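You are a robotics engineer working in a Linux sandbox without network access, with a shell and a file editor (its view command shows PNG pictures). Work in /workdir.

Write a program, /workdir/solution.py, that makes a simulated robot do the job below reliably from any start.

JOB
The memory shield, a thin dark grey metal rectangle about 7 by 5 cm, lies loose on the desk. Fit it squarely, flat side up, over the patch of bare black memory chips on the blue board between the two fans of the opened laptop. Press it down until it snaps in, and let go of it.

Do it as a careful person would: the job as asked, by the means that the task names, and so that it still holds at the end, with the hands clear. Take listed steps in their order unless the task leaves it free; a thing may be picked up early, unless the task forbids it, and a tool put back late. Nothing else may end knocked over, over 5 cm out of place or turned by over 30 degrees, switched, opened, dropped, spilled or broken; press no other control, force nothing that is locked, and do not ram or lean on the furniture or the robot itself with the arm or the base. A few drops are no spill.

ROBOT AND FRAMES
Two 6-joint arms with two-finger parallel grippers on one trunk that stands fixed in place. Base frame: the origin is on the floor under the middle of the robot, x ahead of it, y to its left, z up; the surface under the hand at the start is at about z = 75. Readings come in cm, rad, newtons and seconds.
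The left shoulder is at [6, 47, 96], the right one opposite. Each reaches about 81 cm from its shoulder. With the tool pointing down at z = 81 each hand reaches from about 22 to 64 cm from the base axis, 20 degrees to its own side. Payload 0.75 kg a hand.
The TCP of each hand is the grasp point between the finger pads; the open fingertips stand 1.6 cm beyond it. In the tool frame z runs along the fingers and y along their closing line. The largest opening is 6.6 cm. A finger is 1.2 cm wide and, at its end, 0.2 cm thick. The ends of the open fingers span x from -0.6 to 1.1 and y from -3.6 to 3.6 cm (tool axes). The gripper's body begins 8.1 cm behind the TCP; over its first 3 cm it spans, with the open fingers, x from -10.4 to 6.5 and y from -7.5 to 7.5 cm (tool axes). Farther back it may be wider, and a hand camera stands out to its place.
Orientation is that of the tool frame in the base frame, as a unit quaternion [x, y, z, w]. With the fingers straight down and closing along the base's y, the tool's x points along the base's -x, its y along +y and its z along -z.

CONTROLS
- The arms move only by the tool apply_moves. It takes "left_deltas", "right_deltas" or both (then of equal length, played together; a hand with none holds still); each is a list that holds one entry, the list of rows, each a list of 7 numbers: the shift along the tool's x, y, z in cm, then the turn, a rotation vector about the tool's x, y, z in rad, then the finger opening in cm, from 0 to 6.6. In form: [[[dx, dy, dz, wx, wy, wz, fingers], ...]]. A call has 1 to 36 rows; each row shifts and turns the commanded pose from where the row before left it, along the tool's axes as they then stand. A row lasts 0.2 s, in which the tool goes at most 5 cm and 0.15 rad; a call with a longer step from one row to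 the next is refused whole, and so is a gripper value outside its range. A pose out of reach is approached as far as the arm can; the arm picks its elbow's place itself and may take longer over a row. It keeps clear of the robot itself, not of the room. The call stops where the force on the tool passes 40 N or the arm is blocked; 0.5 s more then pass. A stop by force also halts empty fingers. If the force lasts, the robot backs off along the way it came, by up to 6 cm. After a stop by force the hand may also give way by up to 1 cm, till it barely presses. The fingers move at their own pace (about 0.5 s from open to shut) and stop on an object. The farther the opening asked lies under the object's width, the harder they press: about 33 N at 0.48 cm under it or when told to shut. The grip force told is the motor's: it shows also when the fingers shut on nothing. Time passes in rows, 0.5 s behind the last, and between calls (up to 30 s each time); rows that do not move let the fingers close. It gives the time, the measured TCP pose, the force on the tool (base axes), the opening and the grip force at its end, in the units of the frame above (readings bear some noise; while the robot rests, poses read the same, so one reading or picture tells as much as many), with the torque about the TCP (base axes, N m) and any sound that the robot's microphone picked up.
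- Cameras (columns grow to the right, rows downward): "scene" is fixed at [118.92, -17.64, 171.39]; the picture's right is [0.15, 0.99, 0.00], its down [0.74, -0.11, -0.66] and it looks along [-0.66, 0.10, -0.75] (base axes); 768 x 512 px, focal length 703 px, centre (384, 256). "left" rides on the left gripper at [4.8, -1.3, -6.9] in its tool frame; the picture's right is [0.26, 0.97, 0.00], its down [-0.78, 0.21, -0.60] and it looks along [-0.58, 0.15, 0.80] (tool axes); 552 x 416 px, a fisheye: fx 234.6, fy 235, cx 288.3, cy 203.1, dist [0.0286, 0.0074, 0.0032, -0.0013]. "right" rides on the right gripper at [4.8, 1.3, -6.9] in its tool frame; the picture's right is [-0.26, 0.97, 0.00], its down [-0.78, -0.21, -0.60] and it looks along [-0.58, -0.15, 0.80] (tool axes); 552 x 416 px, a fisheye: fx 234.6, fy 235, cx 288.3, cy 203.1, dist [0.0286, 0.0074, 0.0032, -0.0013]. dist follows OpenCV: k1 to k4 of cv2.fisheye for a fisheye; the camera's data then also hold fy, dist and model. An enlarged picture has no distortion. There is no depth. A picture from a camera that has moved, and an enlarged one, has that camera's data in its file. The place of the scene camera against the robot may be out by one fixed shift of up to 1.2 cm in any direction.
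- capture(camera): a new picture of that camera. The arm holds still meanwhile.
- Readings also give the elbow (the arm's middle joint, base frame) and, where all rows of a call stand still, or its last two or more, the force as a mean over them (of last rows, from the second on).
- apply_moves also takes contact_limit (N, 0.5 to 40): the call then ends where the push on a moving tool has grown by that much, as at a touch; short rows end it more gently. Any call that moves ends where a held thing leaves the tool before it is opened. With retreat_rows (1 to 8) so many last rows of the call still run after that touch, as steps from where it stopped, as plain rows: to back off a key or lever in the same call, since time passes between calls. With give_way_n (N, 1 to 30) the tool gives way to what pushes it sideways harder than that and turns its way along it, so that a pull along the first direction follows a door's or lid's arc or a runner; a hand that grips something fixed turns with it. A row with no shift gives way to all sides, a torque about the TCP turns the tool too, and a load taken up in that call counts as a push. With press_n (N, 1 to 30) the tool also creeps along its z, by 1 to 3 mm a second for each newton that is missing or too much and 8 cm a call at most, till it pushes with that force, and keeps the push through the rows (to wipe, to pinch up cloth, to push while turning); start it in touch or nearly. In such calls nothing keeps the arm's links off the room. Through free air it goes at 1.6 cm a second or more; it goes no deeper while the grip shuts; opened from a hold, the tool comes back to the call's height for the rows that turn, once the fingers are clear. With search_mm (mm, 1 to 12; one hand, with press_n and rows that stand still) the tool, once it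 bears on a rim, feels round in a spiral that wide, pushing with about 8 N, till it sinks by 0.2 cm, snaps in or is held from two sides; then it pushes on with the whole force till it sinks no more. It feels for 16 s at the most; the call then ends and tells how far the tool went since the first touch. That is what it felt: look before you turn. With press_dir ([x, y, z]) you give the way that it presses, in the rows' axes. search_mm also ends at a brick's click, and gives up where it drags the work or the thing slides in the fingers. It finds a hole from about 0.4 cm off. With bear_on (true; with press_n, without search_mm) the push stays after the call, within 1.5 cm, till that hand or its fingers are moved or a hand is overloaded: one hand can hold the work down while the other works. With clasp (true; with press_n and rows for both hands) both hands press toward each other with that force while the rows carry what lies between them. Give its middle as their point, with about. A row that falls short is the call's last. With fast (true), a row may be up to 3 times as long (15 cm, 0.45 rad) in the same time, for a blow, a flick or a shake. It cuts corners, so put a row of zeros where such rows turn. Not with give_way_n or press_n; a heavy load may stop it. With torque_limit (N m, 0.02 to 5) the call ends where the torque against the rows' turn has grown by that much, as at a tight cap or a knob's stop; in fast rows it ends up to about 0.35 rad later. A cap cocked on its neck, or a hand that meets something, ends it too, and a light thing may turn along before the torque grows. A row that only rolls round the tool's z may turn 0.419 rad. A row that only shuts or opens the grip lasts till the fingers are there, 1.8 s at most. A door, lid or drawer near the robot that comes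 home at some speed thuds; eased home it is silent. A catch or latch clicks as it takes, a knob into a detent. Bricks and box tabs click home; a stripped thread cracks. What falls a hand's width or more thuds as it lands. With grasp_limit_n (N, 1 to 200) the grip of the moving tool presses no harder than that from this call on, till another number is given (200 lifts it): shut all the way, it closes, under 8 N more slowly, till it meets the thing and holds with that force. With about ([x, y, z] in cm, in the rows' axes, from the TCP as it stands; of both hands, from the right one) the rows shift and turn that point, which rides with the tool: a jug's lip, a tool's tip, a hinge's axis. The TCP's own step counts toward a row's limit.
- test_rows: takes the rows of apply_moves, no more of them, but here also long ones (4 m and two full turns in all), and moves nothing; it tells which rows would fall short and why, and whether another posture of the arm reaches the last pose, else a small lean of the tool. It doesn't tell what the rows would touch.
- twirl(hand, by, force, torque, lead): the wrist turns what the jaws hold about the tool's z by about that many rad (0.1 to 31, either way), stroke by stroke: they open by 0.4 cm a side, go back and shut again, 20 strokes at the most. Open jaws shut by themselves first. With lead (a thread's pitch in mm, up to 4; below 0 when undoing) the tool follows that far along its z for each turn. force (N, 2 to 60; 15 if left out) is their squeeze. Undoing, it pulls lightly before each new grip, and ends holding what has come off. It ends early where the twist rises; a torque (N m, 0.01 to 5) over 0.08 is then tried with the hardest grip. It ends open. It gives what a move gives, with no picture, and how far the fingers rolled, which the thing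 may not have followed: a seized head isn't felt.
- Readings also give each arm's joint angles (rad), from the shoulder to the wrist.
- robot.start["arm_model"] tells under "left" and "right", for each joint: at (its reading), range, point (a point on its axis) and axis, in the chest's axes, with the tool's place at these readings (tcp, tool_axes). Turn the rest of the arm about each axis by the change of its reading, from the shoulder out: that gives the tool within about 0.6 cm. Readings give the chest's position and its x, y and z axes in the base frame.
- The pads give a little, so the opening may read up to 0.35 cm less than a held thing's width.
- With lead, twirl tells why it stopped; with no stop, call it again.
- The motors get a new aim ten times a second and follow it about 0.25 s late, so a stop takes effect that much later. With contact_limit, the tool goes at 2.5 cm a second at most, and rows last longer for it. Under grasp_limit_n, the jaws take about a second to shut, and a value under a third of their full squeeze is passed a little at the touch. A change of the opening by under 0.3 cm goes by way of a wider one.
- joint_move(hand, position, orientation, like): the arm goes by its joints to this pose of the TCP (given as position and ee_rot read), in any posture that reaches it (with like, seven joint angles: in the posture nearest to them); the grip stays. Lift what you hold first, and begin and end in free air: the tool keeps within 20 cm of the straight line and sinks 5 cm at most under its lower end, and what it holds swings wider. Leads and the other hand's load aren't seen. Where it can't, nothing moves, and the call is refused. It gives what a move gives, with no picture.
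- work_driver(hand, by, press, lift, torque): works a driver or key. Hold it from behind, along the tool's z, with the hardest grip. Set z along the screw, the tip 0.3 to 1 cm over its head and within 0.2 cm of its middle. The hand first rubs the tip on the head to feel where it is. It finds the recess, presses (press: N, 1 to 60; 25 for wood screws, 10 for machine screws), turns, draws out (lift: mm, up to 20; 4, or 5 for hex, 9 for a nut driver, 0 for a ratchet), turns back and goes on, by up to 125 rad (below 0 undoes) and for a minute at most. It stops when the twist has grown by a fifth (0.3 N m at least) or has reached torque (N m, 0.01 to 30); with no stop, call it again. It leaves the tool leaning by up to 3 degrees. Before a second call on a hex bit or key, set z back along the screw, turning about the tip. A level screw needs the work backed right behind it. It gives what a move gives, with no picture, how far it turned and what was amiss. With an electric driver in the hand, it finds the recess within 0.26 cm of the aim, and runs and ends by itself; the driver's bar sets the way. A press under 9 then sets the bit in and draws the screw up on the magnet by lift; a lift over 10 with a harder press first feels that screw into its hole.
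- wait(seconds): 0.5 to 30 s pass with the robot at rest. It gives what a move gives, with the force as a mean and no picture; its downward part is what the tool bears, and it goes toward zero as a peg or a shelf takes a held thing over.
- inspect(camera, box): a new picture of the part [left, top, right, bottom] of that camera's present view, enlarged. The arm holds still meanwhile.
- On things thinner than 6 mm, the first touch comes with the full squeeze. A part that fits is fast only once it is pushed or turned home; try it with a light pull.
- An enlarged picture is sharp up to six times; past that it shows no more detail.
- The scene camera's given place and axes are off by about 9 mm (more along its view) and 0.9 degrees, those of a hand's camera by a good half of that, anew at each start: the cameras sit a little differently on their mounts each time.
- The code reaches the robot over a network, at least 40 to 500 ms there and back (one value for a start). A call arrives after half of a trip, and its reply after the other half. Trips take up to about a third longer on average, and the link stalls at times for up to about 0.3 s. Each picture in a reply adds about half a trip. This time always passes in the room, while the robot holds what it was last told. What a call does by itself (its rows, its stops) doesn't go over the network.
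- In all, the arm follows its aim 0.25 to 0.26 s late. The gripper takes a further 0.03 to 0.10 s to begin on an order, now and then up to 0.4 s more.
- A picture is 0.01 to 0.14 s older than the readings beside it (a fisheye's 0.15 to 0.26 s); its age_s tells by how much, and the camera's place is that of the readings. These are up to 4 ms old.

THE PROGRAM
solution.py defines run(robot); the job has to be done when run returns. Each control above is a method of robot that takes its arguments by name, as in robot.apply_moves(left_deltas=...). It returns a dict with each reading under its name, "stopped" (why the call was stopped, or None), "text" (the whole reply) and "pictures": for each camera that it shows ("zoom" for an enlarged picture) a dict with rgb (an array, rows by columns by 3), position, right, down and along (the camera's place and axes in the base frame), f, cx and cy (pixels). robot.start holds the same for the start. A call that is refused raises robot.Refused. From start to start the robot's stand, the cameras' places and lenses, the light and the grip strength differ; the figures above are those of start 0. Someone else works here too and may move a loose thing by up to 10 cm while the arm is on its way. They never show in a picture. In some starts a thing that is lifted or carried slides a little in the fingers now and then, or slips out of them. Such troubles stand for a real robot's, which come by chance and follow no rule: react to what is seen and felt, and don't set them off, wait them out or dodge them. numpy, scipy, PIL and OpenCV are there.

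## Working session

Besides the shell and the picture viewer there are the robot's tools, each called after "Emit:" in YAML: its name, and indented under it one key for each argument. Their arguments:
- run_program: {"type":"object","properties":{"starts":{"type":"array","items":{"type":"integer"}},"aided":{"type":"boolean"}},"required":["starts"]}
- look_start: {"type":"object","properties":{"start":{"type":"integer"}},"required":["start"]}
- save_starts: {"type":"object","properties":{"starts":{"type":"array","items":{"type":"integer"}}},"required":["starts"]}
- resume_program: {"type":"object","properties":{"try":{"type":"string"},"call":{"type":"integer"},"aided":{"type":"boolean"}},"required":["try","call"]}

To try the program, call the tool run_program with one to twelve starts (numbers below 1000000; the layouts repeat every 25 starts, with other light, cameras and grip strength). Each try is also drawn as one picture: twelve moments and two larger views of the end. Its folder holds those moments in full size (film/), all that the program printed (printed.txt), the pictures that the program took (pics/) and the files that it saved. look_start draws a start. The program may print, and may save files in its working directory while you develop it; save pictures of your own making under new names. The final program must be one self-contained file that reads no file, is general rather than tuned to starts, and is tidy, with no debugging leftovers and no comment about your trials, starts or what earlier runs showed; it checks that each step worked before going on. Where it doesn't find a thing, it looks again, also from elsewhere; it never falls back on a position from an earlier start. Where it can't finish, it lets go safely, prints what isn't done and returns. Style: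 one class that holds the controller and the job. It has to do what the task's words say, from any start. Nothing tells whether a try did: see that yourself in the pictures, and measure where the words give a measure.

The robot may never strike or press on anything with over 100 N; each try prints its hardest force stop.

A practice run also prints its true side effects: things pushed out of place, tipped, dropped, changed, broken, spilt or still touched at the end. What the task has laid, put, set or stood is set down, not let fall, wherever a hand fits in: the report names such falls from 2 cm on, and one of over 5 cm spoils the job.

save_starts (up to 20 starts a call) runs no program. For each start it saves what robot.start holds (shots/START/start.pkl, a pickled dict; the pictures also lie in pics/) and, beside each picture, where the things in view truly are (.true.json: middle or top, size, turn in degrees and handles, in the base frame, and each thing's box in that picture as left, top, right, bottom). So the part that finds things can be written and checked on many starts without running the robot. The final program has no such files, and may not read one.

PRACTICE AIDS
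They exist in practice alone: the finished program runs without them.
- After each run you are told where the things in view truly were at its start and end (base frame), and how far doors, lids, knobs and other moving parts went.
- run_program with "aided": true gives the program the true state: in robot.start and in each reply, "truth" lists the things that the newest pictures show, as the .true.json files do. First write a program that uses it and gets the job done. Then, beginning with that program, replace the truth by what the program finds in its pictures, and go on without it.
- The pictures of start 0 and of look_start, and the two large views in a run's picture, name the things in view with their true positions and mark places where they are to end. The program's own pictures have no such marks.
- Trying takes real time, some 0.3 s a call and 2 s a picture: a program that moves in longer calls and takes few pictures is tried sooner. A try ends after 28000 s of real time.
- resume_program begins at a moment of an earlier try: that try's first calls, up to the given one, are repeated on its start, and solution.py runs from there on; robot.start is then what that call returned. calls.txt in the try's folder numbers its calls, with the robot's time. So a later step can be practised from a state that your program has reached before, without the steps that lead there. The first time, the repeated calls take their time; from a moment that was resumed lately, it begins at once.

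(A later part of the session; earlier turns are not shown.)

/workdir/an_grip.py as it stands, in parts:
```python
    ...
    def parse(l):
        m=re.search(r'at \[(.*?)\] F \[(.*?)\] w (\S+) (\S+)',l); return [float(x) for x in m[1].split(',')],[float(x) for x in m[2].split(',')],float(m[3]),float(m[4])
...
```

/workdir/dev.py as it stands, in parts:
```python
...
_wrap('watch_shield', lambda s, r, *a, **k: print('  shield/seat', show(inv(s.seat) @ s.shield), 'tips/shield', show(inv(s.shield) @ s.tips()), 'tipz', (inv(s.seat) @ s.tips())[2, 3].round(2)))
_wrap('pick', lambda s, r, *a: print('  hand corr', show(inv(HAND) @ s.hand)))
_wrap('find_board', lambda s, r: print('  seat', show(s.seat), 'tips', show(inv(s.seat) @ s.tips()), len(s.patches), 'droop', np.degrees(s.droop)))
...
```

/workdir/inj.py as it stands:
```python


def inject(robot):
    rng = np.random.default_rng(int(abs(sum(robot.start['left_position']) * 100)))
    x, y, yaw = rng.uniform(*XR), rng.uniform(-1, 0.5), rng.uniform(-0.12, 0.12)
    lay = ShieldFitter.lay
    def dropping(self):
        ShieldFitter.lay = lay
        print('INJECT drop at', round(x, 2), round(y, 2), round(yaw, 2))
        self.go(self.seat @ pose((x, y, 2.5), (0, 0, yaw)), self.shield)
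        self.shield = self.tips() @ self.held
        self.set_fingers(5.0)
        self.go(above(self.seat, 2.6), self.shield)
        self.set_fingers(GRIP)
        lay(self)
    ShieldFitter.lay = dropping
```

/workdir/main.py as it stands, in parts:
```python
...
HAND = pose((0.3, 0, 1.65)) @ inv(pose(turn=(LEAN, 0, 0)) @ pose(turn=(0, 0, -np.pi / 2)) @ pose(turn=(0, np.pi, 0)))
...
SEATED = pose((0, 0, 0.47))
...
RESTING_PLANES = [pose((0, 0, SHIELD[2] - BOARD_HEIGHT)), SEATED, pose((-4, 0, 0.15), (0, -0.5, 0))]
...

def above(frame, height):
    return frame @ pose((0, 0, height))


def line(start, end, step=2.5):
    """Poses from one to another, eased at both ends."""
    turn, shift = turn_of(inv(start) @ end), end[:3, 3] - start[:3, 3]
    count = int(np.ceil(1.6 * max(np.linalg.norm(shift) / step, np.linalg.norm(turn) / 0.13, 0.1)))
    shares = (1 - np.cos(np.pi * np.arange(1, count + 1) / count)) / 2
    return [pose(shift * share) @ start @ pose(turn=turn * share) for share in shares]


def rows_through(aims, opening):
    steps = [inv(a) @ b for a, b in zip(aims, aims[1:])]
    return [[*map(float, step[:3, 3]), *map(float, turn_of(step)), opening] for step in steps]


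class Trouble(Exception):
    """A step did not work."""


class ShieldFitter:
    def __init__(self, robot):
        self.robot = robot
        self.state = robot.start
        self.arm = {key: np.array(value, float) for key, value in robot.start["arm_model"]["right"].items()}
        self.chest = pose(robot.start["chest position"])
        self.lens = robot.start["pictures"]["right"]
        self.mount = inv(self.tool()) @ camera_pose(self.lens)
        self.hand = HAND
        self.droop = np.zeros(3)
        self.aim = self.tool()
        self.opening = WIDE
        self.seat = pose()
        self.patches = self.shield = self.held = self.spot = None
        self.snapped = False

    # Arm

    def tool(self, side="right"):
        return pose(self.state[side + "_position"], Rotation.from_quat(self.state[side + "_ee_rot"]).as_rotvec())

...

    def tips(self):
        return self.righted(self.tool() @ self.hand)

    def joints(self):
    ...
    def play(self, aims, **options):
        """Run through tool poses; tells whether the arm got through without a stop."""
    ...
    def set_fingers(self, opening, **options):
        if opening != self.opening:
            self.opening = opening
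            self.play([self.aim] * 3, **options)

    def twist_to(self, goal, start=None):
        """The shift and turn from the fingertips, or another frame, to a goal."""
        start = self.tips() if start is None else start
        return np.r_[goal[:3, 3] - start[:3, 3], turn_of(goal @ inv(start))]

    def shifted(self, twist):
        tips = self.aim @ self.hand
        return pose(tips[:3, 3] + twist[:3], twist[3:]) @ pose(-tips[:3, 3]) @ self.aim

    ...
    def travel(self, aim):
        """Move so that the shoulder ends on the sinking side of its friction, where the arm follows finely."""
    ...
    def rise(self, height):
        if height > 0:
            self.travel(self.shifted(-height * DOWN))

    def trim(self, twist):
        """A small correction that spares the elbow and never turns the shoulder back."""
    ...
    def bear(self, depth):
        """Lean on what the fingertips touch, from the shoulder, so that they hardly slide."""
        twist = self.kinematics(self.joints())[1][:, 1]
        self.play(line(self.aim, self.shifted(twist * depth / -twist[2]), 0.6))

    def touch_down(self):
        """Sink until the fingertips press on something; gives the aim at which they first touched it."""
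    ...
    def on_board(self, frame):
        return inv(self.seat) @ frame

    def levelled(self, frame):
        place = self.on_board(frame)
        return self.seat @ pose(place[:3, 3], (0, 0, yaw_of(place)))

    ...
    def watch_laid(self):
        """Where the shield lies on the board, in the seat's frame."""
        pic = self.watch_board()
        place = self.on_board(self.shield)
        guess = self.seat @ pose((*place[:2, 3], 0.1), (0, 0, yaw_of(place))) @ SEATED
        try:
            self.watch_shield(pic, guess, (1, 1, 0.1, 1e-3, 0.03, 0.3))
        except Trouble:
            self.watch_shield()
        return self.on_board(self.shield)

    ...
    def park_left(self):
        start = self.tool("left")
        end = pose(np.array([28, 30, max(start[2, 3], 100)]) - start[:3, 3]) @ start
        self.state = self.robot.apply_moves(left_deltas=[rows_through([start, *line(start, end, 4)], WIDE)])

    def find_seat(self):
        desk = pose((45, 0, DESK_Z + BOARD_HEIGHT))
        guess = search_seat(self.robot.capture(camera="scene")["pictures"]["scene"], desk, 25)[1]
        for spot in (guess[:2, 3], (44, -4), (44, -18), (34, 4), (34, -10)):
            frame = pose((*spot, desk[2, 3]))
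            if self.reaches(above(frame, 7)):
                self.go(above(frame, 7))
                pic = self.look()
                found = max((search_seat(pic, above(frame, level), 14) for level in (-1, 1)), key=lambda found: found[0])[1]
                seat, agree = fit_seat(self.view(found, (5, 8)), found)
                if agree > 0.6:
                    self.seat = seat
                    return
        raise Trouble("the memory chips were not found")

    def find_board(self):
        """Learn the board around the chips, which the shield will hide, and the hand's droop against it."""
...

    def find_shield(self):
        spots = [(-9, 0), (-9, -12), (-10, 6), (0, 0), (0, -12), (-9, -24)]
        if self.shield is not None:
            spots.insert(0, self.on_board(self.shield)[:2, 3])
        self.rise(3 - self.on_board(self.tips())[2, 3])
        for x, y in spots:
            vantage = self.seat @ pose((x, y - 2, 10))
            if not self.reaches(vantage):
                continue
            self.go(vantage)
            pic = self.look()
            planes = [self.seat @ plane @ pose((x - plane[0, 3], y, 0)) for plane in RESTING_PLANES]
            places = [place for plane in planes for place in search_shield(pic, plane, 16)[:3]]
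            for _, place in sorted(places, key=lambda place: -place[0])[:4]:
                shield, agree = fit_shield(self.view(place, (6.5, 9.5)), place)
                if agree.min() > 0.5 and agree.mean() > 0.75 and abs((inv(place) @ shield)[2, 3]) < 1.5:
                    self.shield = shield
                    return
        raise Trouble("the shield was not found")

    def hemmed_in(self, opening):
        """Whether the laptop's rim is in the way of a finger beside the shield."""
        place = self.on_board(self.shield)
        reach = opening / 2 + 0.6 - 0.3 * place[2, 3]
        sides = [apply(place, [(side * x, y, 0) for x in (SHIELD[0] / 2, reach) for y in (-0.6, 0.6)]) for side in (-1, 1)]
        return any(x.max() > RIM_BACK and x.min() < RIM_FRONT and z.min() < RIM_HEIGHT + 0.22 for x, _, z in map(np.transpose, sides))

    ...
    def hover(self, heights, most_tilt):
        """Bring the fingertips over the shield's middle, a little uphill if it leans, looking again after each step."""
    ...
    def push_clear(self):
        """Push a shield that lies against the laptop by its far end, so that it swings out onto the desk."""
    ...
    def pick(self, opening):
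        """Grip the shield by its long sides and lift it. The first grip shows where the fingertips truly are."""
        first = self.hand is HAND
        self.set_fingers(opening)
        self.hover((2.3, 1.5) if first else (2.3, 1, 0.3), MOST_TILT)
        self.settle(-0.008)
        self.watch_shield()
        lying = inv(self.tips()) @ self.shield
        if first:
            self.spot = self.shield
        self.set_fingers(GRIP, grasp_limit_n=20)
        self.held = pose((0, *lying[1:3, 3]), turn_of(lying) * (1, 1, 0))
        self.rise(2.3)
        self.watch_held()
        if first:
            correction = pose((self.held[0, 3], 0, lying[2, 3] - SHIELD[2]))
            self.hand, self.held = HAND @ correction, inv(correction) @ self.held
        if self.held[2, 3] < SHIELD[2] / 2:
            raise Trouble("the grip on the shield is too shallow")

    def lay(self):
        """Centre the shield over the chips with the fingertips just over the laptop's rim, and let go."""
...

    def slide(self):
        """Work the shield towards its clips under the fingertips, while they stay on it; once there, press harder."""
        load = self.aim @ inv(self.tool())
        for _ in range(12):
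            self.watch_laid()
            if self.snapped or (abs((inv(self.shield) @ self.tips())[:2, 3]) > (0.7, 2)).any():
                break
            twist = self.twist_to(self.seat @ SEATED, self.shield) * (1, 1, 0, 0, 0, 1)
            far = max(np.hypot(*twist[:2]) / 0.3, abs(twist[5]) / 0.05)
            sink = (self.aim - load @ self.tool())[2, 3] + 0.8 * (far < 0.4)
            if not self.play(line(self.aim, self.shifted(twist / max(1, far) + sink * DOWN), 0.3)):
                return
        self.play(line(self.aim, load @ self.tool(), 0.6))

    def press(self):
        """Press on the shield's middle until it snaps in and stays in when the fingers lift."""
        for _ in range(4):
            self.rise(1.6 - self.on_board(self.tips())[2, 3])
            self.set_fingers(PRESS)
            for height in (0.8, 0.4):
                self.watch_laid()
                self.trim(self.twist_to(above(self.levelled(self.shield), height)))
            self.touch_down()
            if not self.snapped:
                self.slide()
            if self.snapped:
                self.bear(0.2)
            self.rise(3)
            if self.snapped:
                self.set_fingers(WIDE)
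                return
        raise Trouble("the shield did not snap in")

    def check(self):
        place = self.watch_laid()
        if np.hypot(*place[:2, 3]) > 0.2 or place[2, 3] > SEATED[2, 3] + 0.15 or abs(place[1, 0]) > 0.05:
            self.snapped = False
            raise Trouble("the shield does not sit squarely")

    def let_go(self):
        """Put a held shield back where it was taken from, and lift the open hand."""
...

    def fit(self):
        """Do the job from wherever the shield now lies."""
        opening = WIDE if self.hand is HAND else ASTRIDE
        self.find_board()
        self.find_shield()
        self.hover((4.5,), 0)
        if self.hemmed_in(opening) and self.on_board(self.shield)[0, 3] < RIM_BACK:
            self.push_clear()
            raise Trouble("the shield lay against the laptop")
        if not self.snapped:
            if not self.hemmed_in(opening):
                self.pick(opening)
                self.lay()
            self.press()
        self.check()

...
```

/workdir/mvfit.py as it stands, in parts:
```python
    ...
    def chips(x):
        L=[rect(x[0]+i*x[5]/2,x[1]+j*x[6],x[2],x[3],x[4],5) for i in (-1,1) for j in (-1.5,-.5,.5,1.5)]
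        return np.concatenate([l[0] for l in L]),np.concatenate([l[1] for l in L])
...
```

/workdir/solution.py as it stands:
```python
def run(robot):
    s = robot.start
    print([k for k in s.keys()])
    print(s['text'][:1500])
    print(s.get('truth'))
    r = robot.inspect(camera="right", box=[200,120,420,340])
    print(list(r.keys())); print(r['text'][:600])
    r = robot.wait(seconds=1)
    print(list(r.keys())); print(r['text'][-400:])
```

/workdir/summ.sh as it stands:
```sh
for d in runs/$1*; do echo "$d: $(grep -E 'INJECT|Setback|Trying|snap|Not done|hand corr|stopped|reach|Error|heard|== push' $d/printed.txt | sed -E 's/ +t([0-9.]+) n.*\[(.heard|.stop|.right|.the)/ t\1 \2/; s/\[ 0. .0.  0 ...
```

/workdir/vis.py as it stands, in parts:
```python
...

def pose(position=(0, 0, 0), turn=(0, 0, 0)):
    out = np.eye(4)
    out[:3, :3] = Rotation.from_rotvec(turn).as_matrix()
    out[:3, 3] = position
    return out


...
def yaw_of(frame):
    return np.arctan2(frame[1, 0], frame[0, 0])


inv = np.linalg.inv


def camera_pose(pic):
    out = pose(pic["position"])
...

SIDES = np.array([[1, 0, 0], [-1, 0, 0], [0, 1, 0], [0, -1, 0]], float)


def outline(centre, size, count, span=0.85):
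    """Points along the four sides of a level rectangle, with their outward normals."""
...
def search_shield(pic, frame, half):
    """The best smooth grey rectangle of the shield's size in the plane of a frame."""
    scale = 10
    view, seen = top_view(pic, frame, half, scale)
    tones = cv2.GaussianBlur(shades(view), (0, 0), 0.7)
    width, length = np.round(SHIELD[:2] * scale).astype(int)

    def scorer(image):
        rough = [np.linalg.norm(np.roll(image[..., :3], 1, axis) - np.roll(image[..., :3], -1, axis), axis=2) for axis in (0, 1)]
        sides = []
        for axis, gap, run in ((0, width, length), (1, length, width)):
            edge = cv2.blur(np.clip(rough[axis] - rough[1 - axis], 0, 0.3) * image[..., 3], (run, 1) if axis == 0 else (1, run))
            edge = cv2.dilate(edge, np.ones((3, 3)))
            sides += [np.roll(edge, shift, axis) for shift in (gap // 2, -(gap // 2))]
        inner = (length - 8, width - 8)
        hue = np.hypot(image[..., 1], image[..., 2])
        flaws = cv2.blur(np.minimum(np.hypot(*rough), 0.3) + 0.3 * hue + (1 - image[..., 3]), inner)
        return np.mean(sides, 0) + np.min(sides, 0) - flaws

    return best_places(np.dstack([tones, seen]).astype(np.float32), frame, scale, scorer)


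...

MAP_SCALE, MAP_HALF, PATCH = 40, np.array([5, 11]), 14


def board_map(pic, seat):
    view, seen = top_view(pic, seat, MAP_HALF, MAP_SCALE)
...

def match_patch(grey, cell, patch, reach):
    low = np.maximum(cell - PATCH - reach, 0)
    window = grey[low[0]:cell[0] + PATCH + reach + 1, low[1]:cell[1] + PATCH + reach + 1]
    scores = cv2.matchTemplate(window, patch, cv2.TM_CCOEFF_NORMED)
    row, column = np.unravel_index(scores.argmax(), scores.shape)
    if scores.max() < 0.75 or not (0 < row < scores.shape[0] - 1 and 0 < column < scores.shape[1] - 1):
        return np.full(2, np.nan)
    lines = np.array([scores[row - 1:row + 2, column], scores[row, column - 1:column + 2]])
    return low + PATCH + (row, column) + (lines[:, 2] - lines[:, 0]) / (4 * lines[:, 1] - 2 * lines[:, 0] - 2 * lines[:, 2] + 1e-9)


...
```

```bash
cd /workdir && cp main.py main5.py && cp vis.py vis5.py && python3 - <<'EOF'
vis = open('vis.py').read()
main = open('main.py').read()

def sub(text, old, new, count=1):
    assert text.count(old) >= 1, old
    if count == 1:
        assert text.count(old) == 1, (text.count(old), old)
    return text.replace(old, new)

head = '''"""Fit the memory shield over the laptop's memory chips and press it until it snaps in.

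Lengths are in cm, angles in rad, poses are 4 x 4 matrices. The seat's frame lies on the board in the
middle of the chips, x away from the laptop's hinge; the shield's frame lies in the middle of its top.
The right hand does the work, and its camera measures the shield against the board at every step.
"""
from contextlib import suppress
from itertools import product

import cv2
import numpy as np
from numpy.linalg import inv
from scipy.ndimage import gaussian_filter1d, maximum_filter1d
from scipy.optimize import least_squares, lsq_linear
from scipy.spatial.transform import Rotation

# The work; the last three lines are in the seat's frame
DESK_Z = 75.0
BOARD_HEIGHT = 1.13
SHIELD = np.array([3.915, 7.07, 0.41])
CHIP = np.array([1.187, 1.142, 0.11])
CHIP_CENTRES = [(i * 1.581, j * 1.492) for i in (-0.5, 0.5) for j in (-1.5, -0.5, 0.5, 1.5)]
SEATED_HEIGHT = 0.47
RIM_BACK, RIM_FRONT, RIM_HEIGHT = -3.0, -2.0, 0.5

# The arm and the hand
JOINTS = [0, 1, 3, 4, 5, 6]
SHOULDER_SLACK = 0.06
LEAN = np.radians(10)
MOST_TILT = 0.35
WIDE, ASTRIDE, RELEASE, GRIP, PRESS, PUSH = 6.6, 5.0, 4.6, 3.2, 2.2, 1.2
DOWN = np.array([0, 0, -1, 0, 0, 0.0])
ATTEMPTS = 10

# The pictures
SIDES = np.array([[1, 0, 0], [-1, 0, 0], [0, 1, 0], [0, -1, 0]], float)
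MAP_SCALE, MAP_HALF, PATCH = 40, np.array([5, 11]), 14


# Poses

'''
body = vis[vis.index('def pose('):]
body = sub(body, 'inv = np.linalg.inv\n\n\n', main[main.index('def above('):main.index('class Trouble')] + '# Pictures\n\n')
body = sub(body, 'SIDES = np.array([[1, 0, 0], [-1, 0, 0], [0, 1, 0], [0, -1, 0]], float)\n\n\n', '')
body = sub(body, 'MAP_SCALE, MAP_HALF, PATCH = 40, np.array([5, 11]), 14\n\n\n', '')
body = sub(body, '"""The best smooth grey rectangle of the shield\'s size in the plane of a frame."""', '"""Smooth grey rectangles of the shield\'s size in the plane of a frame, as (score, pose), best first."""')
body = sub(body, 'def match_patch(grey, cell, patch, reach):\n', 'def match_patch(grey, cell, patch, reach):\n    """Where a patch lies near its cell, to a fraction of a pixel; NaN if it isn\'t seen."""\n')
body = sub(body, 'def rows_through(aims, opening):\n', 'def rows_through(aims, opening):\n    """The rows of apply_moves that lead through these tool poses."""\n')

cls = main[main.index('class ShieldFitter'):].replace('Trouble', 'RuntimeError')
cls = sub(cls, 'class ShieldFitter:\n', 'class ShieldFitter:\n    """The controller and the job. A step that did not work raises RuntimeError, and the job is taken up anew."""\n\n')
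cls = sub(cls, '        self.hand = HAND\n', '''        grasp = pose(turn=(LEAN, 0, 0)) @ pose(turn=(0, 0, -np.pi / 2)) @ pose(turn=(0, np.pi, 0))
        self.hand = pose((0.3, 0, 1.65)) @ inv(grasp)
''')
cls = sub(cls, '        self.snapped = False\n\n    # Arm', '        self.tips_known = self.snapped = False\n\n    # Arm')
cls = sub(cls, '    def tips(self):\n', '    def tips(self):\n        """The frame between the fingertips, with its axes as those of a shield held in them."""\n')
cls = sub(cls, '''        first = self.hand is HAND
        self.set_fingers(opening)
        self.hover((2.3, 1.5) if first else (2.3, 1, 0.3), MOST_TILT)''', '''        self.set_fingers(opening)
        self.hover((2.3, 1, 0.3) if self.tips_known else (2.3, 1.5), MOST_TILT)''')
cls = sub(cls, '''        if first:
            self.spot = self.shield''', '''        if not self.tips_known:
            self.spot = self.shield''')
cls = sub(cls, '''        if first:
            correction = pose((self.held[0, 3], 0, lying[2, 3] - SHIELD[2]))
            self.hand, self.held = HAND @ correction, inv(correction) @ self.held
''', '''        if not self.tips_known:
            correction = pose((self.held[0, 3], 0, lying[2, 3] - SHIELD[2]))
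            self.hand, self.held, self.tips_known = self.hand @ correction, inv(correction) @ self.held, True
''')
cls = sub(cls, 'opening = WIDE if self.hand is HAND else ASTRIDE', 'opening = ASTRIDE if self.tips_known else WIDE')
cls = sub(cls, "guess = self.seat @ pose((*place[:2, 3], 0.1), (0, 0, yaw_of(place))) @ SEATED", "guess = self.seat @ pose((*place[:2, 3], SEATED_HEIGHT + 0.1), (0, 0, yaw_of(place)))")
cls = sub(cls, 'place[2, 3] > SEATED[2, 3] + 0.15', 'place[2, 3] > SEATED_HEIGHT + 0.15')
cls = sub(cls, '''    def find_seat(self):
''', '''    def find_seat(self):
        """Look for the chips from where the scene camera shows them, then from all over the desk."""
''')
cls = sub(cls, "for spot in (guess[:2, 3], (44, -4), (44, -18), (34, 4), (34, -10)):", "for spot in (guess[:2, 3], *product((45, 33), (-5, -20, 10))):")
cls = sub(cls, '''    def find_shield(self):
''', '''    def find_shield(self):
        """Look for the shield on the desk, on the board and leaning between them, from one place after another."""
''')
cls = sub(cls, "            planes = [self.seat @ plane @ pose((x - plane[0, 3], y, 0)) for plane in RESTING_PLANES]\n",
"""            planes = (pose((0, 0, SHIELD[2] - BOARD_HEIGHT)), pose((0, 0, SEATED_HEIGHT)), pose((RIM_BACK - 1, 0, 0.15), (0, -0.5, 0)))
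            planes = [self.seat @ plane @ pose((x - plane[0, 3], y, 0)) for plane in planes]
""")
a, b = cls.index('    def slide(self):'), cls.index('    def check(self):')
cls = cls[:a] + '''    def slide(self):
        """Work the shield towards its clips under the fingertips; tells whether it stayed there under a harder press."""
        load = self.aim @ inv(self.tool())
        hard_presses = 0
        for _ in range(12):
            self.watch_laid()
            twist = self.twist_to(self.seat, self.shield) * (1, 1, 0, 0, 0, 1)
            shift, turn = np.hypot(*twist[:2]), abs(twist[5])
            home = shift < 0.12 and turn < 0.045
            hard_presses = hard_presses + 1 if home else 0
            if self.snapped or hard_presses > 2 or (abs((inv(self.shield) @ self.tips())[:2, 3]) > (0.7, 2)).any():
                break
            sink = (self.aim - load @ self.tool())[2, 3] + 0.8 * home
            if not self.play(line(self.aim, self.shifted(twist / max(1, shift / 0.3, turn / 0.05) + sink * DOWN), 0.3)):
                return False
        self.play(line(self.aim, load @ self.tool(), 0.6))
        return hard_presses > 2

    def press(self):
        """Press on the shield's middle until it snaps in and stays in when the fingers lift.

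        A snap can go unheard: a centred shield that twice takes a hard press without giving is in as well.
        """
        firm = 0
        for _ in range(4):
            self.rise(1.6 - self.on_board(self.tips())[2, 3])
            self.set_fingers(PRESS)
            for height in (0.8, 0.4):
                self.watch_laid()
                self.trim(self.twist_to(above(self.levelled(self.shield), height)))
            self.touch_down()
            firm = firm + 1 if not self.snapped and self.slide() else 0
            self.snapped |= firm > 1
            if self.snapped:
                self.bear(0.2)
            self.rise(3)
            if self.snapped:
                self.set_fingers(WIDE)
                return
        raise RuntimeError("the shield did not snap in")

''' + cls[b:]
a = cls.index('    def fit(self):')
cls = cls[:a] + '''    def withdraw(self):
        with suppress(RuntimeError, self.robot.Refused):
            self.let_go()
            self.travel(self.shifted(np.array([-6, -10, 7, 0, 0, 0])))

    def fit(self):
        """Do the job from wherever the shield now lies."""
        opening = ASTRIDE if self.tips_known else WIDE
        self.find_board()
        self.find_shield()
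        self.hover((4.5,), 0)
        if self.hemmed_in(opening) and self.on_board(self.shield)[0, 3] < RIM_BACK:
            self.push_clear()
            raise RuntimeError("the shield lay against the laptop")
        if not self.snapped:
            if not self.hemmed_in(opening):
                self.pick(opening)
                self.lay()
            self.press()
        self.check()
        self.withdraw()
        if not self.snapped:
            raise RuntimeError("the shield popped out again")

    def work(self):
        for attempt in range(ATTEMPTS):
            try:
                if attempt:
                    self.let_go()
                else:
                    self.park_left()
                self.fit()
            except (RuntimeError, ValueError, self.robot.Refused) as setback:
                print(f"Setback: {setback}.")
            else:
                print("The shield is snapped in over the memory chips.")
                return
        self.withdraw()
        print("Not done: the shield is not snapped in over the memory chips.")


def run(robot):
    ShieldFitter(robot).work()
'''
open('final.py', 'w').write(head + body.rstrip() + '\n\n\n' + cls)
EOF
python3 -m pyflakes final.py; python3 -c "import final"; grep -nE 'HAND|SEATED\b|Trouble|RESTING' final.py; awk 'length>130' final.py | wc -l; wc -l final.py
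sed -i "s/show(inv(HAND) @ s.hand)/show(s.hand)/" dev.py
cat > mk.sh <<'EOF'
# usage: mk.sh [x-range for an injected drop] [deaf]
cat final.py dev.py > solution.py
if [ -n "$1" ]; then (cat inj.py; echo "XR = ($1)") >> solution.py; fi
if [ -n "$2" ]; then echo "ShieldFitter.listen = lambda self, reply: reply" >> solution.py; fi
python3 -m pyflakes solution.py 2>/dev/null; python3 -c "import ast;ast.parse(open('solution.py').read())"
EOF
bash mk.sh "" deaf
```

```text
6
769 final.py
python3.13: No module named pyflakes
```

```bash
cd /workdir && python3 - <<'EOF'
s = open('final.py').read()
s = s.replace("twist = self.twist_to(self.seat, self.shield) * (1, 1, 0, 0, 0, 1)", "twist = self.twist_to(above(self.seat, SEATED_HEIGHT), self.shield) * (1, 1, 0, 0, 0, 1)")
s = s.replace("hard_presses", "looks_at_home")
open('final.py', 'w').write(s)
EOF
bash mk.sh "" deaf; awk 'length>125 {print FILENAME": "FNR": "length}' final.py
```

```text
final.py: 145: 131
final.py: 209: 129
final.py: 212: 128
final.py: 272: 140
final.py: 287: 131
final.py: 301: 144
final.py: 359: 127
final.py: 580: 135
final.py: 595: 134
```

Emit:
run_program:
  starts: [0,1,2]
  aided: true

```text
start 0: the program ran to its end; ended at 145 s after 88 calls; force stops 0; side effects: none; picture: runs/029_start0/film.png
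truly, at the start (base frame, cm): opened laptop middle [56.9, -7.0, 76.1], turned 90.0 degrees; memory shield middle [40.0, -7.0, 75.2], turned -90.0 degrees; right laptop fan middle [50.0, 5.7, 76.4], turned to -0.0 degrees (shut 0.0, open 360.0); left laptop fan middle [50.1, -15.8, 76.4], turned to -0.0 degrees (shut 0.0, open 360.0); wireless card middle [54.1, -16.7, 76.2], turned 90.0 degrees; opened laptop's lid middle [57.0, -7.0, 75.2], turned to -0.0 degrees (shut 0.0, open 130.0); touchpad module middle [63.8, -5.1, 76.0], turned 90.0 degrees; laptop battery middle [44.7, -44.4, 75.3], turned -166.0 degrees
truly, at the end (base frame, cm): opened laptop middle [57.0, -7.0, 76.1], turned 90.0 degrees; left laptop fan middle [50.1, -15.8, 76.4], turned to 0.0 degrees (shut 0.0, open 360.0); wireless card middle [54.1, -16.7, 76.2], turned 90.0 degrees; memory shield middle [48.7, -6.0, 76.3], turned -90.0 degrees; opened laptop's lid middle [57.0, -7.0, 75.2], turned to -0.0 degrees (shut 0.0, open 130.0); right laptop fan middle [50.0, 5.7, 76.4], turned to 0.0 degrees (shut 0.0, open 360.0); touchpad module middle [63.9, -5.1, 76.0], turned 90.0 degrees; laptop battery middle [44.7, -44.4, 75.3], turned -166.0 degrees; precision screwdriver middle [80.0, -11.5, 75.9], turned -90.0 degrees; drive's plug middle [49.7, -52.1, 75.4], turned -180.0 degrees; screwdriver's swivel cap middle [80.0, -4.3, 75.9], turned to -0.0 degrees (shut 0.0, open 360.0); grey parts tray middle [74.4, -39.5, 75.9], turned -90.0 degrees; drive lead middle [60.1, -52.2, 75.4]; USB cable middle [63.7, -52.3, 76.8]
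truly, parts that move: right laptop fan turns from 0 (shut) to 360 (open) degrees: -0 at the start, -0 to -0 on the way, 0 at the end; left laptop fan turns from 0 (shut) to 360 (open) degrees: -0 at the start, -0 to -0 on the way, 0 at the end; opened laptop's lid turns from 0 (shut) to 130 (open) degrees: -0 at the start, -0 to -0 on the way, -0 at the end; screwdriver's swivel cap turns from 0 (shut) to 360 (open) degrees: -0 at the start, -0 to -0 on the way, -0 at the end
                                                                                                                                                                                                                                                                                                                                                                                                                                                                                                                                                                                                                                                                                                                                                                                                                                                                                                                                                                                                                                                                                                                                                                                                                                                                                                                                                                                                                                                                                                                                                                                                                                                                                                                                                                                                                                                                                                                                                                                             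                                                                                                                                                                                                                                                                                                                                                                                                                                                                                                                                                                                                   end

start 1: the program ran to its end; ended at 204 s after 163 calls; force stops 0; side effects: none; picture: runs/029_start1/film.png
truly, at the start (base frame, cm): opened laptop middle [46.9, -2.0, 76.1], turned 90.0 degrees; right laptop fan middle [40.0, 10.7, 76.4], turned to -0.0 degrees (shut 0.0, open 360.0); memory shield middle [30.0, -2.0, 75.2], turned -90.0 degrees; left laptop fan middle [40.1, -10.8, 76.4], turned to -0.0 degrees (shut 0.0, open 360.0); wireless card middle [44.1, -11.7, 76.2], turned 90.0 degrees; opened laptop's lid middle [47.0, -2.0, 75.2], turned to -0.0 degrees (shut 0.0, open 130.0); touchpad module middle [53.8, -0.1, 76.0], turned 90.0 degrees; laptop battery middle [34.7, -39.4, 75.3], turned -166.0 degrees; drive's plug middle [39.7, -47.1, 75.4], turned -180.0 degrees
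truly, at the end (base frame, cm): opened laptop middle [47.0, -2.0, 76.1], turned 90.0 degrees; left laptop fan middle [40.1, -10.8, 76.4], turned to -0.0 degrees (shut 0.0, open 360.0); memory shield middle [38.7, -1.0, 76.3], turned -90.0 degrees; wireless card middle [44.1, -11.7, 76.2], turned 90.0 degrees; opened laptop's lid middle [47.0, -2.0, 75.2], turned to -0.0 degrees (shut 0.0, open 130.0); right laptop fan middle [40.0, 10.7, 76.4], turned to -0.0 degrees (shut 0.0, open 360.0); tiny screw middle [50.3, 4.3, 75.9], turned 90.0 degrees; touchpad module middle [53.9, -0.1, 76.0], turned 90.0 degrees; laptop battery middle [34.7, -39.4, 75.3], turned -166.0 degrees; precision screwdriver middle [70.0, -6.5, 75.9], turned -90.0 degrees; drive's plug middle [39.7, -47.1, 75.4], turned -180.0 degrees; grey parts tray middle [64.4, -34.5, 75.9], turned -90.0 degrees; drive lead middle [50.1, -47.2, 75.4]; USB cable middle [53.7, -47.2, 76.8]
truly, parts that move: right laptop fan turns from 0 (shut) to 360 (open) degrees: -0 at the start, -0 to -0 on the way, -0 at the end; left laptop fan turns from 0 (shut) to 360 (open) degrees: -0 at the start, -0 to -0 on the way, -0 at the end; opened laptop's lid turns from 0 (shut) to 130 (open) degrees: -0 at the start, -0 to -0 on the way, -0 at the end
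                                                                                                                                                                                                                                                                                                                                                                                                                                                                                                                                                                                                                                                                                                                                                                                                                                                                                                                                                                                                                                                                                                                                                                                                                                                                                                                                                                                                                                                                                                                                                                                                                                                                                                                                                                                                                                                                                                                                                                                                                                                                                                                                                                                                                                                                                                                                                                                                                                                                                                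                                                                                                end

start 2: the program ran to its end; ended at 135 s after 98 calls; force stops 0; side effects: none; picture: runs/029_start2/film.png
truly, at the start (base frame, cm): opened laptop middle [51.9, -2.0, 76.1], turned 90.0 degrees; left laptop fan middle [45.1, -10.8, 76.4], turned to -0.0 degrees (shut 0.0, open 360.0); wireless card middle [49.1, -11.7, 76.2], turned 90.0 degrees; right laptop fan middle [45.0, 10.7, 76.4], turned to -0.0 degrees (shut 0.0, open 360.0); memory shield middle [35.0, -2.0, 75.2], turned -90.0 degrees; laptop battery middle [39.7, -39.4, 75.3], turned -166.0 degrees; opened laptop's lid middle [52.0, -2.0, 75.2], turned to -0.0 degrees (shut 0.0, open 130.0); drive's plug middle [44.7, -47.1, 75.4], turned -180.0 degrees; touchpad module middle [58.8, -0.1, 76.0], turned 90.0 degrees; drive lead middle [55.1, -47.2, 75.4]; adapter's barrel plug middle [50.3, -53.1, 78.5], turned 0.0 degrees; USB cable middle [58.7, -47.2, 76.8]; grey parts tray middle [69.4, -34.5, 75.9], turned -90.0 degrees
truly, at the end (base frame, cm): opened laptop middle [52.0, -2.0, 76.1], turned 90.0 degrees; left laptop fan middle [45.1, -10.8, 76.4], turned to 0.0 degrees (shut 0.0, open 360.0); memory shield middle [43.7, -1.0, 76.3], turned -90.0 degrees; wireless card middle [49.1, -11.7, 76.2], turned 90.0 degrees; opened laptop's lid middle [52.0, -2.0, 75.2], turned to -0.0 degrees (shut 0.0, open 130.0); right laptop fan middle [45.0, 10.7, 76.4], turned to 0.0 degrees (shut 0.0, open 360.0); tiny screw middle [55.3, 4.3, 75.9], turned 90.0 degrees; touchpad module middle [58.9, -0.1, 76.0], turned 90.0 degrees; laptop battery middle [39.7, -39.4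, 75.3], turned -166.0 degrees; precision screwdriver middle [75.0, -6.5, 75.9], turned -90.0 degrees; drive's plug middle [44.7, -47.1, 75.4], turned -180.0 degrees; screwdriver's swivel cap middle [75.0, 0.7, 75.9], turned to -0.0 degrees (shut 0.0, open 360.0); grey parts tray middle [69.4, -34.5, 75.9], turned -90.0 degrees; drive lead middle [55.1, -47.2, 75.4]
truly, parts that move: left laptop fan turns from 0 (shut) to 360 (open) degrees: -0 at the start, -0 to -0 on the way, 0 at the end; right laptop fan turns from 0 (shut) to 360 (open) degrees: -0 at the start, -0 to -0 on the way, 0 at the end; opened laptop's lid turns from 0 (shut) to 130 (open) degrees: -0 at the start, -0 to -0 on the way, -0 at the end; screwdriver's swivel cap turns from 0 (shut) to 360 (open) degrees: -0 at the start, -0 to -0 on the way, -0 at the end
                                                                                                                                                                                                                                                                                                                                                                                                                                                                                                                                                                                                                                                                                                                                                                                                                                                                                                                                                                                                                                                                                                                                                                                                                                                                                                                                                                                                                                                                                                                                                                                                            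                                                                                                                                                                                                                                                                                                                                                                                                                                                                                                                                                                                                                                                                                                                                                                                                                                                                                                                                                                                    end
```

```bash
cd /workdir; bash summ.sh 029; sed -n '/== press/,$p' runs/029_start0/printed.txt | grep -vE 'fit_board|fit_shield|TRUE' | cut -c1-130 | head -70
```

```text
runs/029_start0:   hand corr [0.09 0.05 2.85][122.  122.   10.7]| t92.0 'heard: snap']|OK| last  [0.01 0.02 0.51][0.  0.  0.3] tips/s lay 7
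runs/029_start1:  t47.4 'stopped in row 8 (right hand): the held thing left the tool; the commanded pose is now the measured on|Setback: the arm was stopped (stopped in row 8 (right hand): the held thing left the tool; the commanded pose |  hand corr [0.35 0.25 1.35][122.  122.   10.7]| t101.3 'stopped in row 7 (right hand): the held thing left the tool; the commanded pose is now the measured o|Setback: the arm was stopped (stopped in row 7 (right hand): the held thing left the tool; the commanded pose |  hand corr [0.35 0.25 1.35][122.  122.   10.7]| t162.8 'heard: snap']|OK| last  [0.01 0.03 0.5 ][ 0.1  0.3 -0.1] tip lay 9
runs/029_start2:   hand corr [0.28 0.06 1.77][122.  122.   10.7]| t90.9 'heard: snap']|OK| last  [0.01 0.03 0.52][ 0.1  0.  -0. ] tip lay 11
== press
   t79.0 n10 lag [-0.25 -0.15 -0.76] at [49.1, -7.62, 80.31] F [1.0, 1.2, 5.1] w 4.57 0.1 
   t81.0 n3 lag [-0.14 -0.17 -0.54] at [48.99, -7.6, 80.09] F [-8.1, -4.5, 4.1] w 2.22 0.0 
  shield/seat [0.03 0.03 0.61][0.1 0.2 0.4] tips/shield [-0.01  0.21  1.11][-0.2  1.1 -0.2] tipz 1.72
   t83.7 n2 lag [-0.23 -0.13 -0.63] at [49.1, -7.81, 79.89] F [-3.2, -4.5, 4.5] w 2.22 0.1 
  shield/seat [0.03 0.03 0.61][0.1 0.3 0.4] tips/shield [ 0.13 -0.07  0.92][-0.8  0.5  0. ] tipz 1.53
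   t86.7 n3 lag [-0.34 -0.12 -0.78] at [49.09, -7.75, 79.53] F [3.9, 3.0, 4.8] w 2.22 0.1 
== touch_down
   t88.0 n2 lag [-0.27 -0.14 -0.76] at [49.02, -7.73, 79.26] F [-0.8, -2.0, 4.4] w 2.22 0.1 
   t89.5 n2 lag [-0.28 -0.13 -0.64] at [49.03, -7.74, 78.9] F [-0.3, 0.8, 4.1] w 2.22 0.1 
   t90.8 n2 lag [-0.21 -0.18 -0.81] at [48.96, -7.69, 78.82] F [-7.9, -6.4, 4.9] w 2.22 0.2 
   t92.0 n2 lag [-0.21 -0.18 -1.01] at [48.96, -7.69, 78.77] F [-13.9, -11.5, 8.0] w 2.22 0.2 ['heard: snap']
   t93.3 n2 lag [-0.26 -0.21 -1.26] at [49.01, -7.65, 78.77] F [-1.8, -2.5, 9.9] w 2.18 0.0 
   t94.5 n2 lag [-0.28 -0.19 -1.49] at [49.03, -7.67, 78.75] F [-13.6, -12.3, 11.2] w 2.18 0.1 
   t95.9 n2 lag [-0.3  -0.21 -1.73] at [49.05, -7.65, 78.75] F [-16.5, -13.0, 13.0] w 2.17 0.1 
  shield/seat [0.01 0.02 0.48][ 0.1 -0.2  0.3] tips/shield [ 0.07  0.11 -0.08][-0.6  1.1  0.2] tipz 0.4
   t99.3 n5 lag [-0.44 -0.4  -2.49] at [49.19, -7.49, 78.71] F [-13.7, -11.3, 19.2] w 2.19 0.7 
  shield/seat [0.01 0.02 0.47][ 0.  -0.2  0.3] tips/shield [ 0.18  0.3  -0.08][-0.1  0.7  0.4] tipz 0.39
   t101.9 n1 lag [-0.48 -0.43 -2.53] at [49.22, -7.48, 78.7] F [7.2, 4.1, 23.0] w 2.2 0.5 
  shield/seat [0.01 0.02 0.48][ 0.1 -0.4  0.4] tips/shield [ 0.21  0.31 -0.12][0.2 0.8 0.3] tipz 0.36
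   t105.0 n3 lag [-0.41 -0.31 -1.77] at [49.33, -7.38, 78.73] F [-22.4, -17.8, 12.6] w 2.2 0.6 
   t108.1 n11 lag [-0.13 -0.06 -0.51] at [49.05, -7.63, 80.47] F [-12.0, -11.1, 3.0] w 2.21 0.1 
  shield/seat [0.01 0.02 0.5 ][0.  0.1 0.3] tips/shield [0.09 0.17 1.62][-0.1  0.5  0.3] tipz 2.11
   t110.8 n3 lag [-0.01 -0.09 -0.43] at [48.86, -7.75, 79.59] F [-12.6, -9.6, 2.7] w 2.21 0.0 
  shield/seat [0.   0.02 0.5 ][ 0.1 -0.8  0.4] tips/shield [-0.11  0.01  0.73][-0.7  2.   0.3] tipz 1.22
   t113.5 n2 lag [-0.09 -0.19 -0.56] at [49.05, -7.64, 79.41] F [0.8, -0.5, 4.4] w 2.21 0.1 
== touch_down
   t114.8 n2 lag [-0.13 -0.22 -0.68] at [49.1, -7.61, 79.28] F [-7.5, -5.1, 4.1] w 2.21 0.0 
   t116.0 n2 lag [-0.1  -0.21 -0.68] at [49.07, -7.62, 79.03] F [-3.1, -3.1, 5.2] w 2.21 0.1 
   t117.4 n2 lag [-0.08 -0.18 -0.66] at [49.05, -7.65, 78.76] F [-5.7, -4.5, 5.0] w 2.21 0.1 
   t118.7 n2 lag [-0.1  -0.19 -0.88] at [49.07, -7.64, 78.74] F [-4.8, -2.8, 7.9] w 2.19 0.2 
   t119.9 n2 lag [-0.13 -0.21 -1.13] at [49.1, -7.62, 78.74] F [-8.0, -7.0, 9.3] w 2.19 0.0 
   t121.3 n2 lag [-0.19 -0.27 -1.37] at [49.16, -7.56, 78.73] F [-13.7, -10.2, 10.7] w 2.18 0.1 
   t122.5 n2 lag [-0.24 -0.31 -1.61] at [49.21, -7.52, 78.72] F [-13.8, -11.4, 12.7] w 2.18 0.3 
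  shield/seat [0.02 0.02 0.48][ 0.1 -0.8  0.8] tips/shield [ 0.21  0.27 -0.08][-0.1  1.1 -0.2] tipz 0.4
   t126.0 n5 lag [-0.43 -0.45 -2.39] at [49.37, -7.4, 78.7] F [-3.9, -4.6, 18.5] w 2.26 1.6 
  shield/seat [0.01 0.02 0.47][ 0.  -0.2  0.4] tips/shield [ 0.38  0.42 -0.08][0.2 0.2 0.1] tipz 0.39
   t128.6 n1 lag [-0.48 -0.5  -2.4 ] at [49.41, -7.38, 78.69] F [0.4, -1.8, 20.9] w 2.26 2.5 
  shield/seat [0.02 0.02 0.48][ 0.  -0.2  0.5] tips/shield [ 0.41  0.41 -0.11][ 0.3  0.2 -0.7] tipz 0.37
   t131.3 n3 lag [-0.25 -0.31 -1.62] at [49.42, -7.38, 78.7] F [-2.6, -3.7, 14.8] w 2.27 2.1 
   t132.4 n1 lag [-0.29 -0.34 -1.81] at [49.42, -7.38, 78.69] F [-5.2, -6.2, 15.5] w 2.27 2.2 
   t135.5 n11 lag [-0.13 -0.1  -0.75] at [49.26, -7.62, 80.63] F [-8.5, -5.8, 3.8] w 2.2 0.0 
   t137.4 n3 lag [-0.08 -0.05 -0.5 ] at [49.21, -7.67, 80.38] F [-11.0, -9.2, 2.2] w 6.61 0.2 
== check
  shield/seat [0.01 0.02 0.51][0.  0.  0.3] tips/shield [0.28 0.13 1.55][-0.2  0.5 -0.7] tipz 2.05
== let_go
   t140.7 n4 lag [0.36 0.34 2.31] at [49.74, -7.18, 83.47] F [5.6, 4.5, -7.2] w 6.61 0.0 
   t145.0 n17 lag [-0.16 -0.07 -0.81] at [44.26, -16.77, 93.59] F [0.0, 0.0, 5.1] w 6.61 0.1 
The shield is snapped in over the memory chips.
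                                                                                                                                  
```

```bash
cd /workdir && sed -n '/== pick/,/== press/p' runs/029_start1/printed.txt | grep -vE 'fit_board|fit_shield|search_|fit_seat' | cut -c1-150 | grep -nE -B7 -A6 'left the|stopped in' | head -70
```

```text
18-   t40.4 n2 lag [-0.17 -0.12 -0.95] at [30.16, -2.3, 76.85] F [-2.1, -4.9, 12.0] w 6.55 0.1 
19-   t41.4 n2 lag [-0.19 -0.12 -1.19] at [30.18, -2.3, 76.84] F [-4.2, -7.2, 15.3] w 6.52 0.1 
20-   t42.4 n2 lag [-0.21 -0.13 -1.41] at [30.2, -2.29, 76.81] F [-6.2, -10.4, 18.7] w 6.5 0.0 
21-   t43.1 n1 lag [-0.26 -0.26 -0.83] at [30.17, -2.3, 76.82] F [-2.4, -2.5, 9.2] w 6.53 0.0 
22-      TRUE [-8.7 -1.  -0.9] -90.0 tilt 0 laptop [46.9, -2.0, 76.1]
23-  shield/seat [-8.57 -1.4  -0.7 ][ 0.2  0.2 -0.6] tips/shield [-0.24  0.04 -0.72][-0.3  0.3  0.2] tipz -1.42
24-   t45.3 n3 lag [-0.51 -0.2  -0.83] at [30.42, -2.36, 76.82] F [2.7, 2.4, 6.0] w 3.88 19.8 
25:   t47.4 n10 lag [0. 0. 0.] at [30.26, -2.25, 79.55] F [-2.1, -4.0, 0.5] w 3.49 0.9 ['stopped in row 8 (right hand): the held thing left the tool; the
26:Setback: the arm was stopped (stopped in row 8 (right hand): the held thing left the tool; the commanded pose is now the measured one).
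27-== let_go
28-   t49.8 n9 lag [-0.06 -0.31 -0.82] at [30.47, -2.06, 80.86] F [-3.7, -6.4, 4.3] w 3.17 0.1 
29-   t51.0 n3 lag [ 0.01 -0.22 -0.65] at [30.33, -2.46, 78.37] F [-5.8, -8.0, 4.9] w 3.17 0.1 
30-== touch_down
31-   t52.0 n2 lag [ 0.01 -0.19 -0.62] at [30.33, -2.49, 78.09] F [-7.3, -10.2, 4.7] w 3.17 0.0 
32-   t52.9 n2 lag [-0.04 -0.21 -0.62] at [30.39, -2.47, 77.84] F [-5.2, -11.1, 5.2] w 3.17 0.1 
--
78-  shield/seat [-8.17 -1.13 -0.66][ 0.6  0.1 -1.5] tips/shield [-0.03 -0.01 -0.71][-0.7  0.3 -0.4] tipz -1.38
79-   t96.5 n3 lag [-0.7  -0.51 -1.33] at [31.13, -2.16, 76.82] F [-5.4, -13.3, 8.2] w 3.9 18.0 
80-   t99.1 n10 lag [-0.34 -0.52 -0.94] at [30.77, -2.15, 78.73] F [-0.5, -1.2, 5.1] w 3.9 18.0 
81-      TRUE [-8.  -0.7  1. ] -91.0 tilt 0 laptop [46.9, -2.0, 76.1]
82-  shield/seat [-7.94 -1.11  1.24][ 0.4  0.3 -1.6] tips/shield [-0.25 -0.14 -0.71][-0.6  0.1  0.3] tipz 0.52
83-  hand corr [0.35 0.25 1.35][122.  122.   10.7]
84-== lay
85:   t101.3 n7 lag [0. 0. 0.] at [38.03, -1.64, 79.52] F [9.4, 10.4, -0.6] w 3.11 0.0 ['stopped in row 7 (right hand): the held thing left the tool; the
86:Setback: the arm was stopped (stopped in row 7 (right hand): the held thing left the tool; the commanded pose is now the measured one).
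87-== let_go
88-   t102.7 n3 lag [0.12 0.08 0.26] at [37.91, -1.72, 79.26] F [10.1, 11.8, -1.8] w 4.62 0.0 
89-   t104.1 n4 lag [0.34 0.35 1.53] at [38.48, -0.87, 83.62] F [3.5, 3.1, -8.7] w 4.62 0.1 
90-   t105.4 n3 lag [0.32 0.32 1.43] at [38.5, -0.84, 83.72] F [6.9, 9.4, -5.7] w 6.62 0.0 
91-== find_board
92-   t106.6 n3 lag [ 0.35 -0.17 -0.98] at [38.74, -0.72, 83.78] F [-11.0, -13.2, 1.6] w 6.62 0.1 
```

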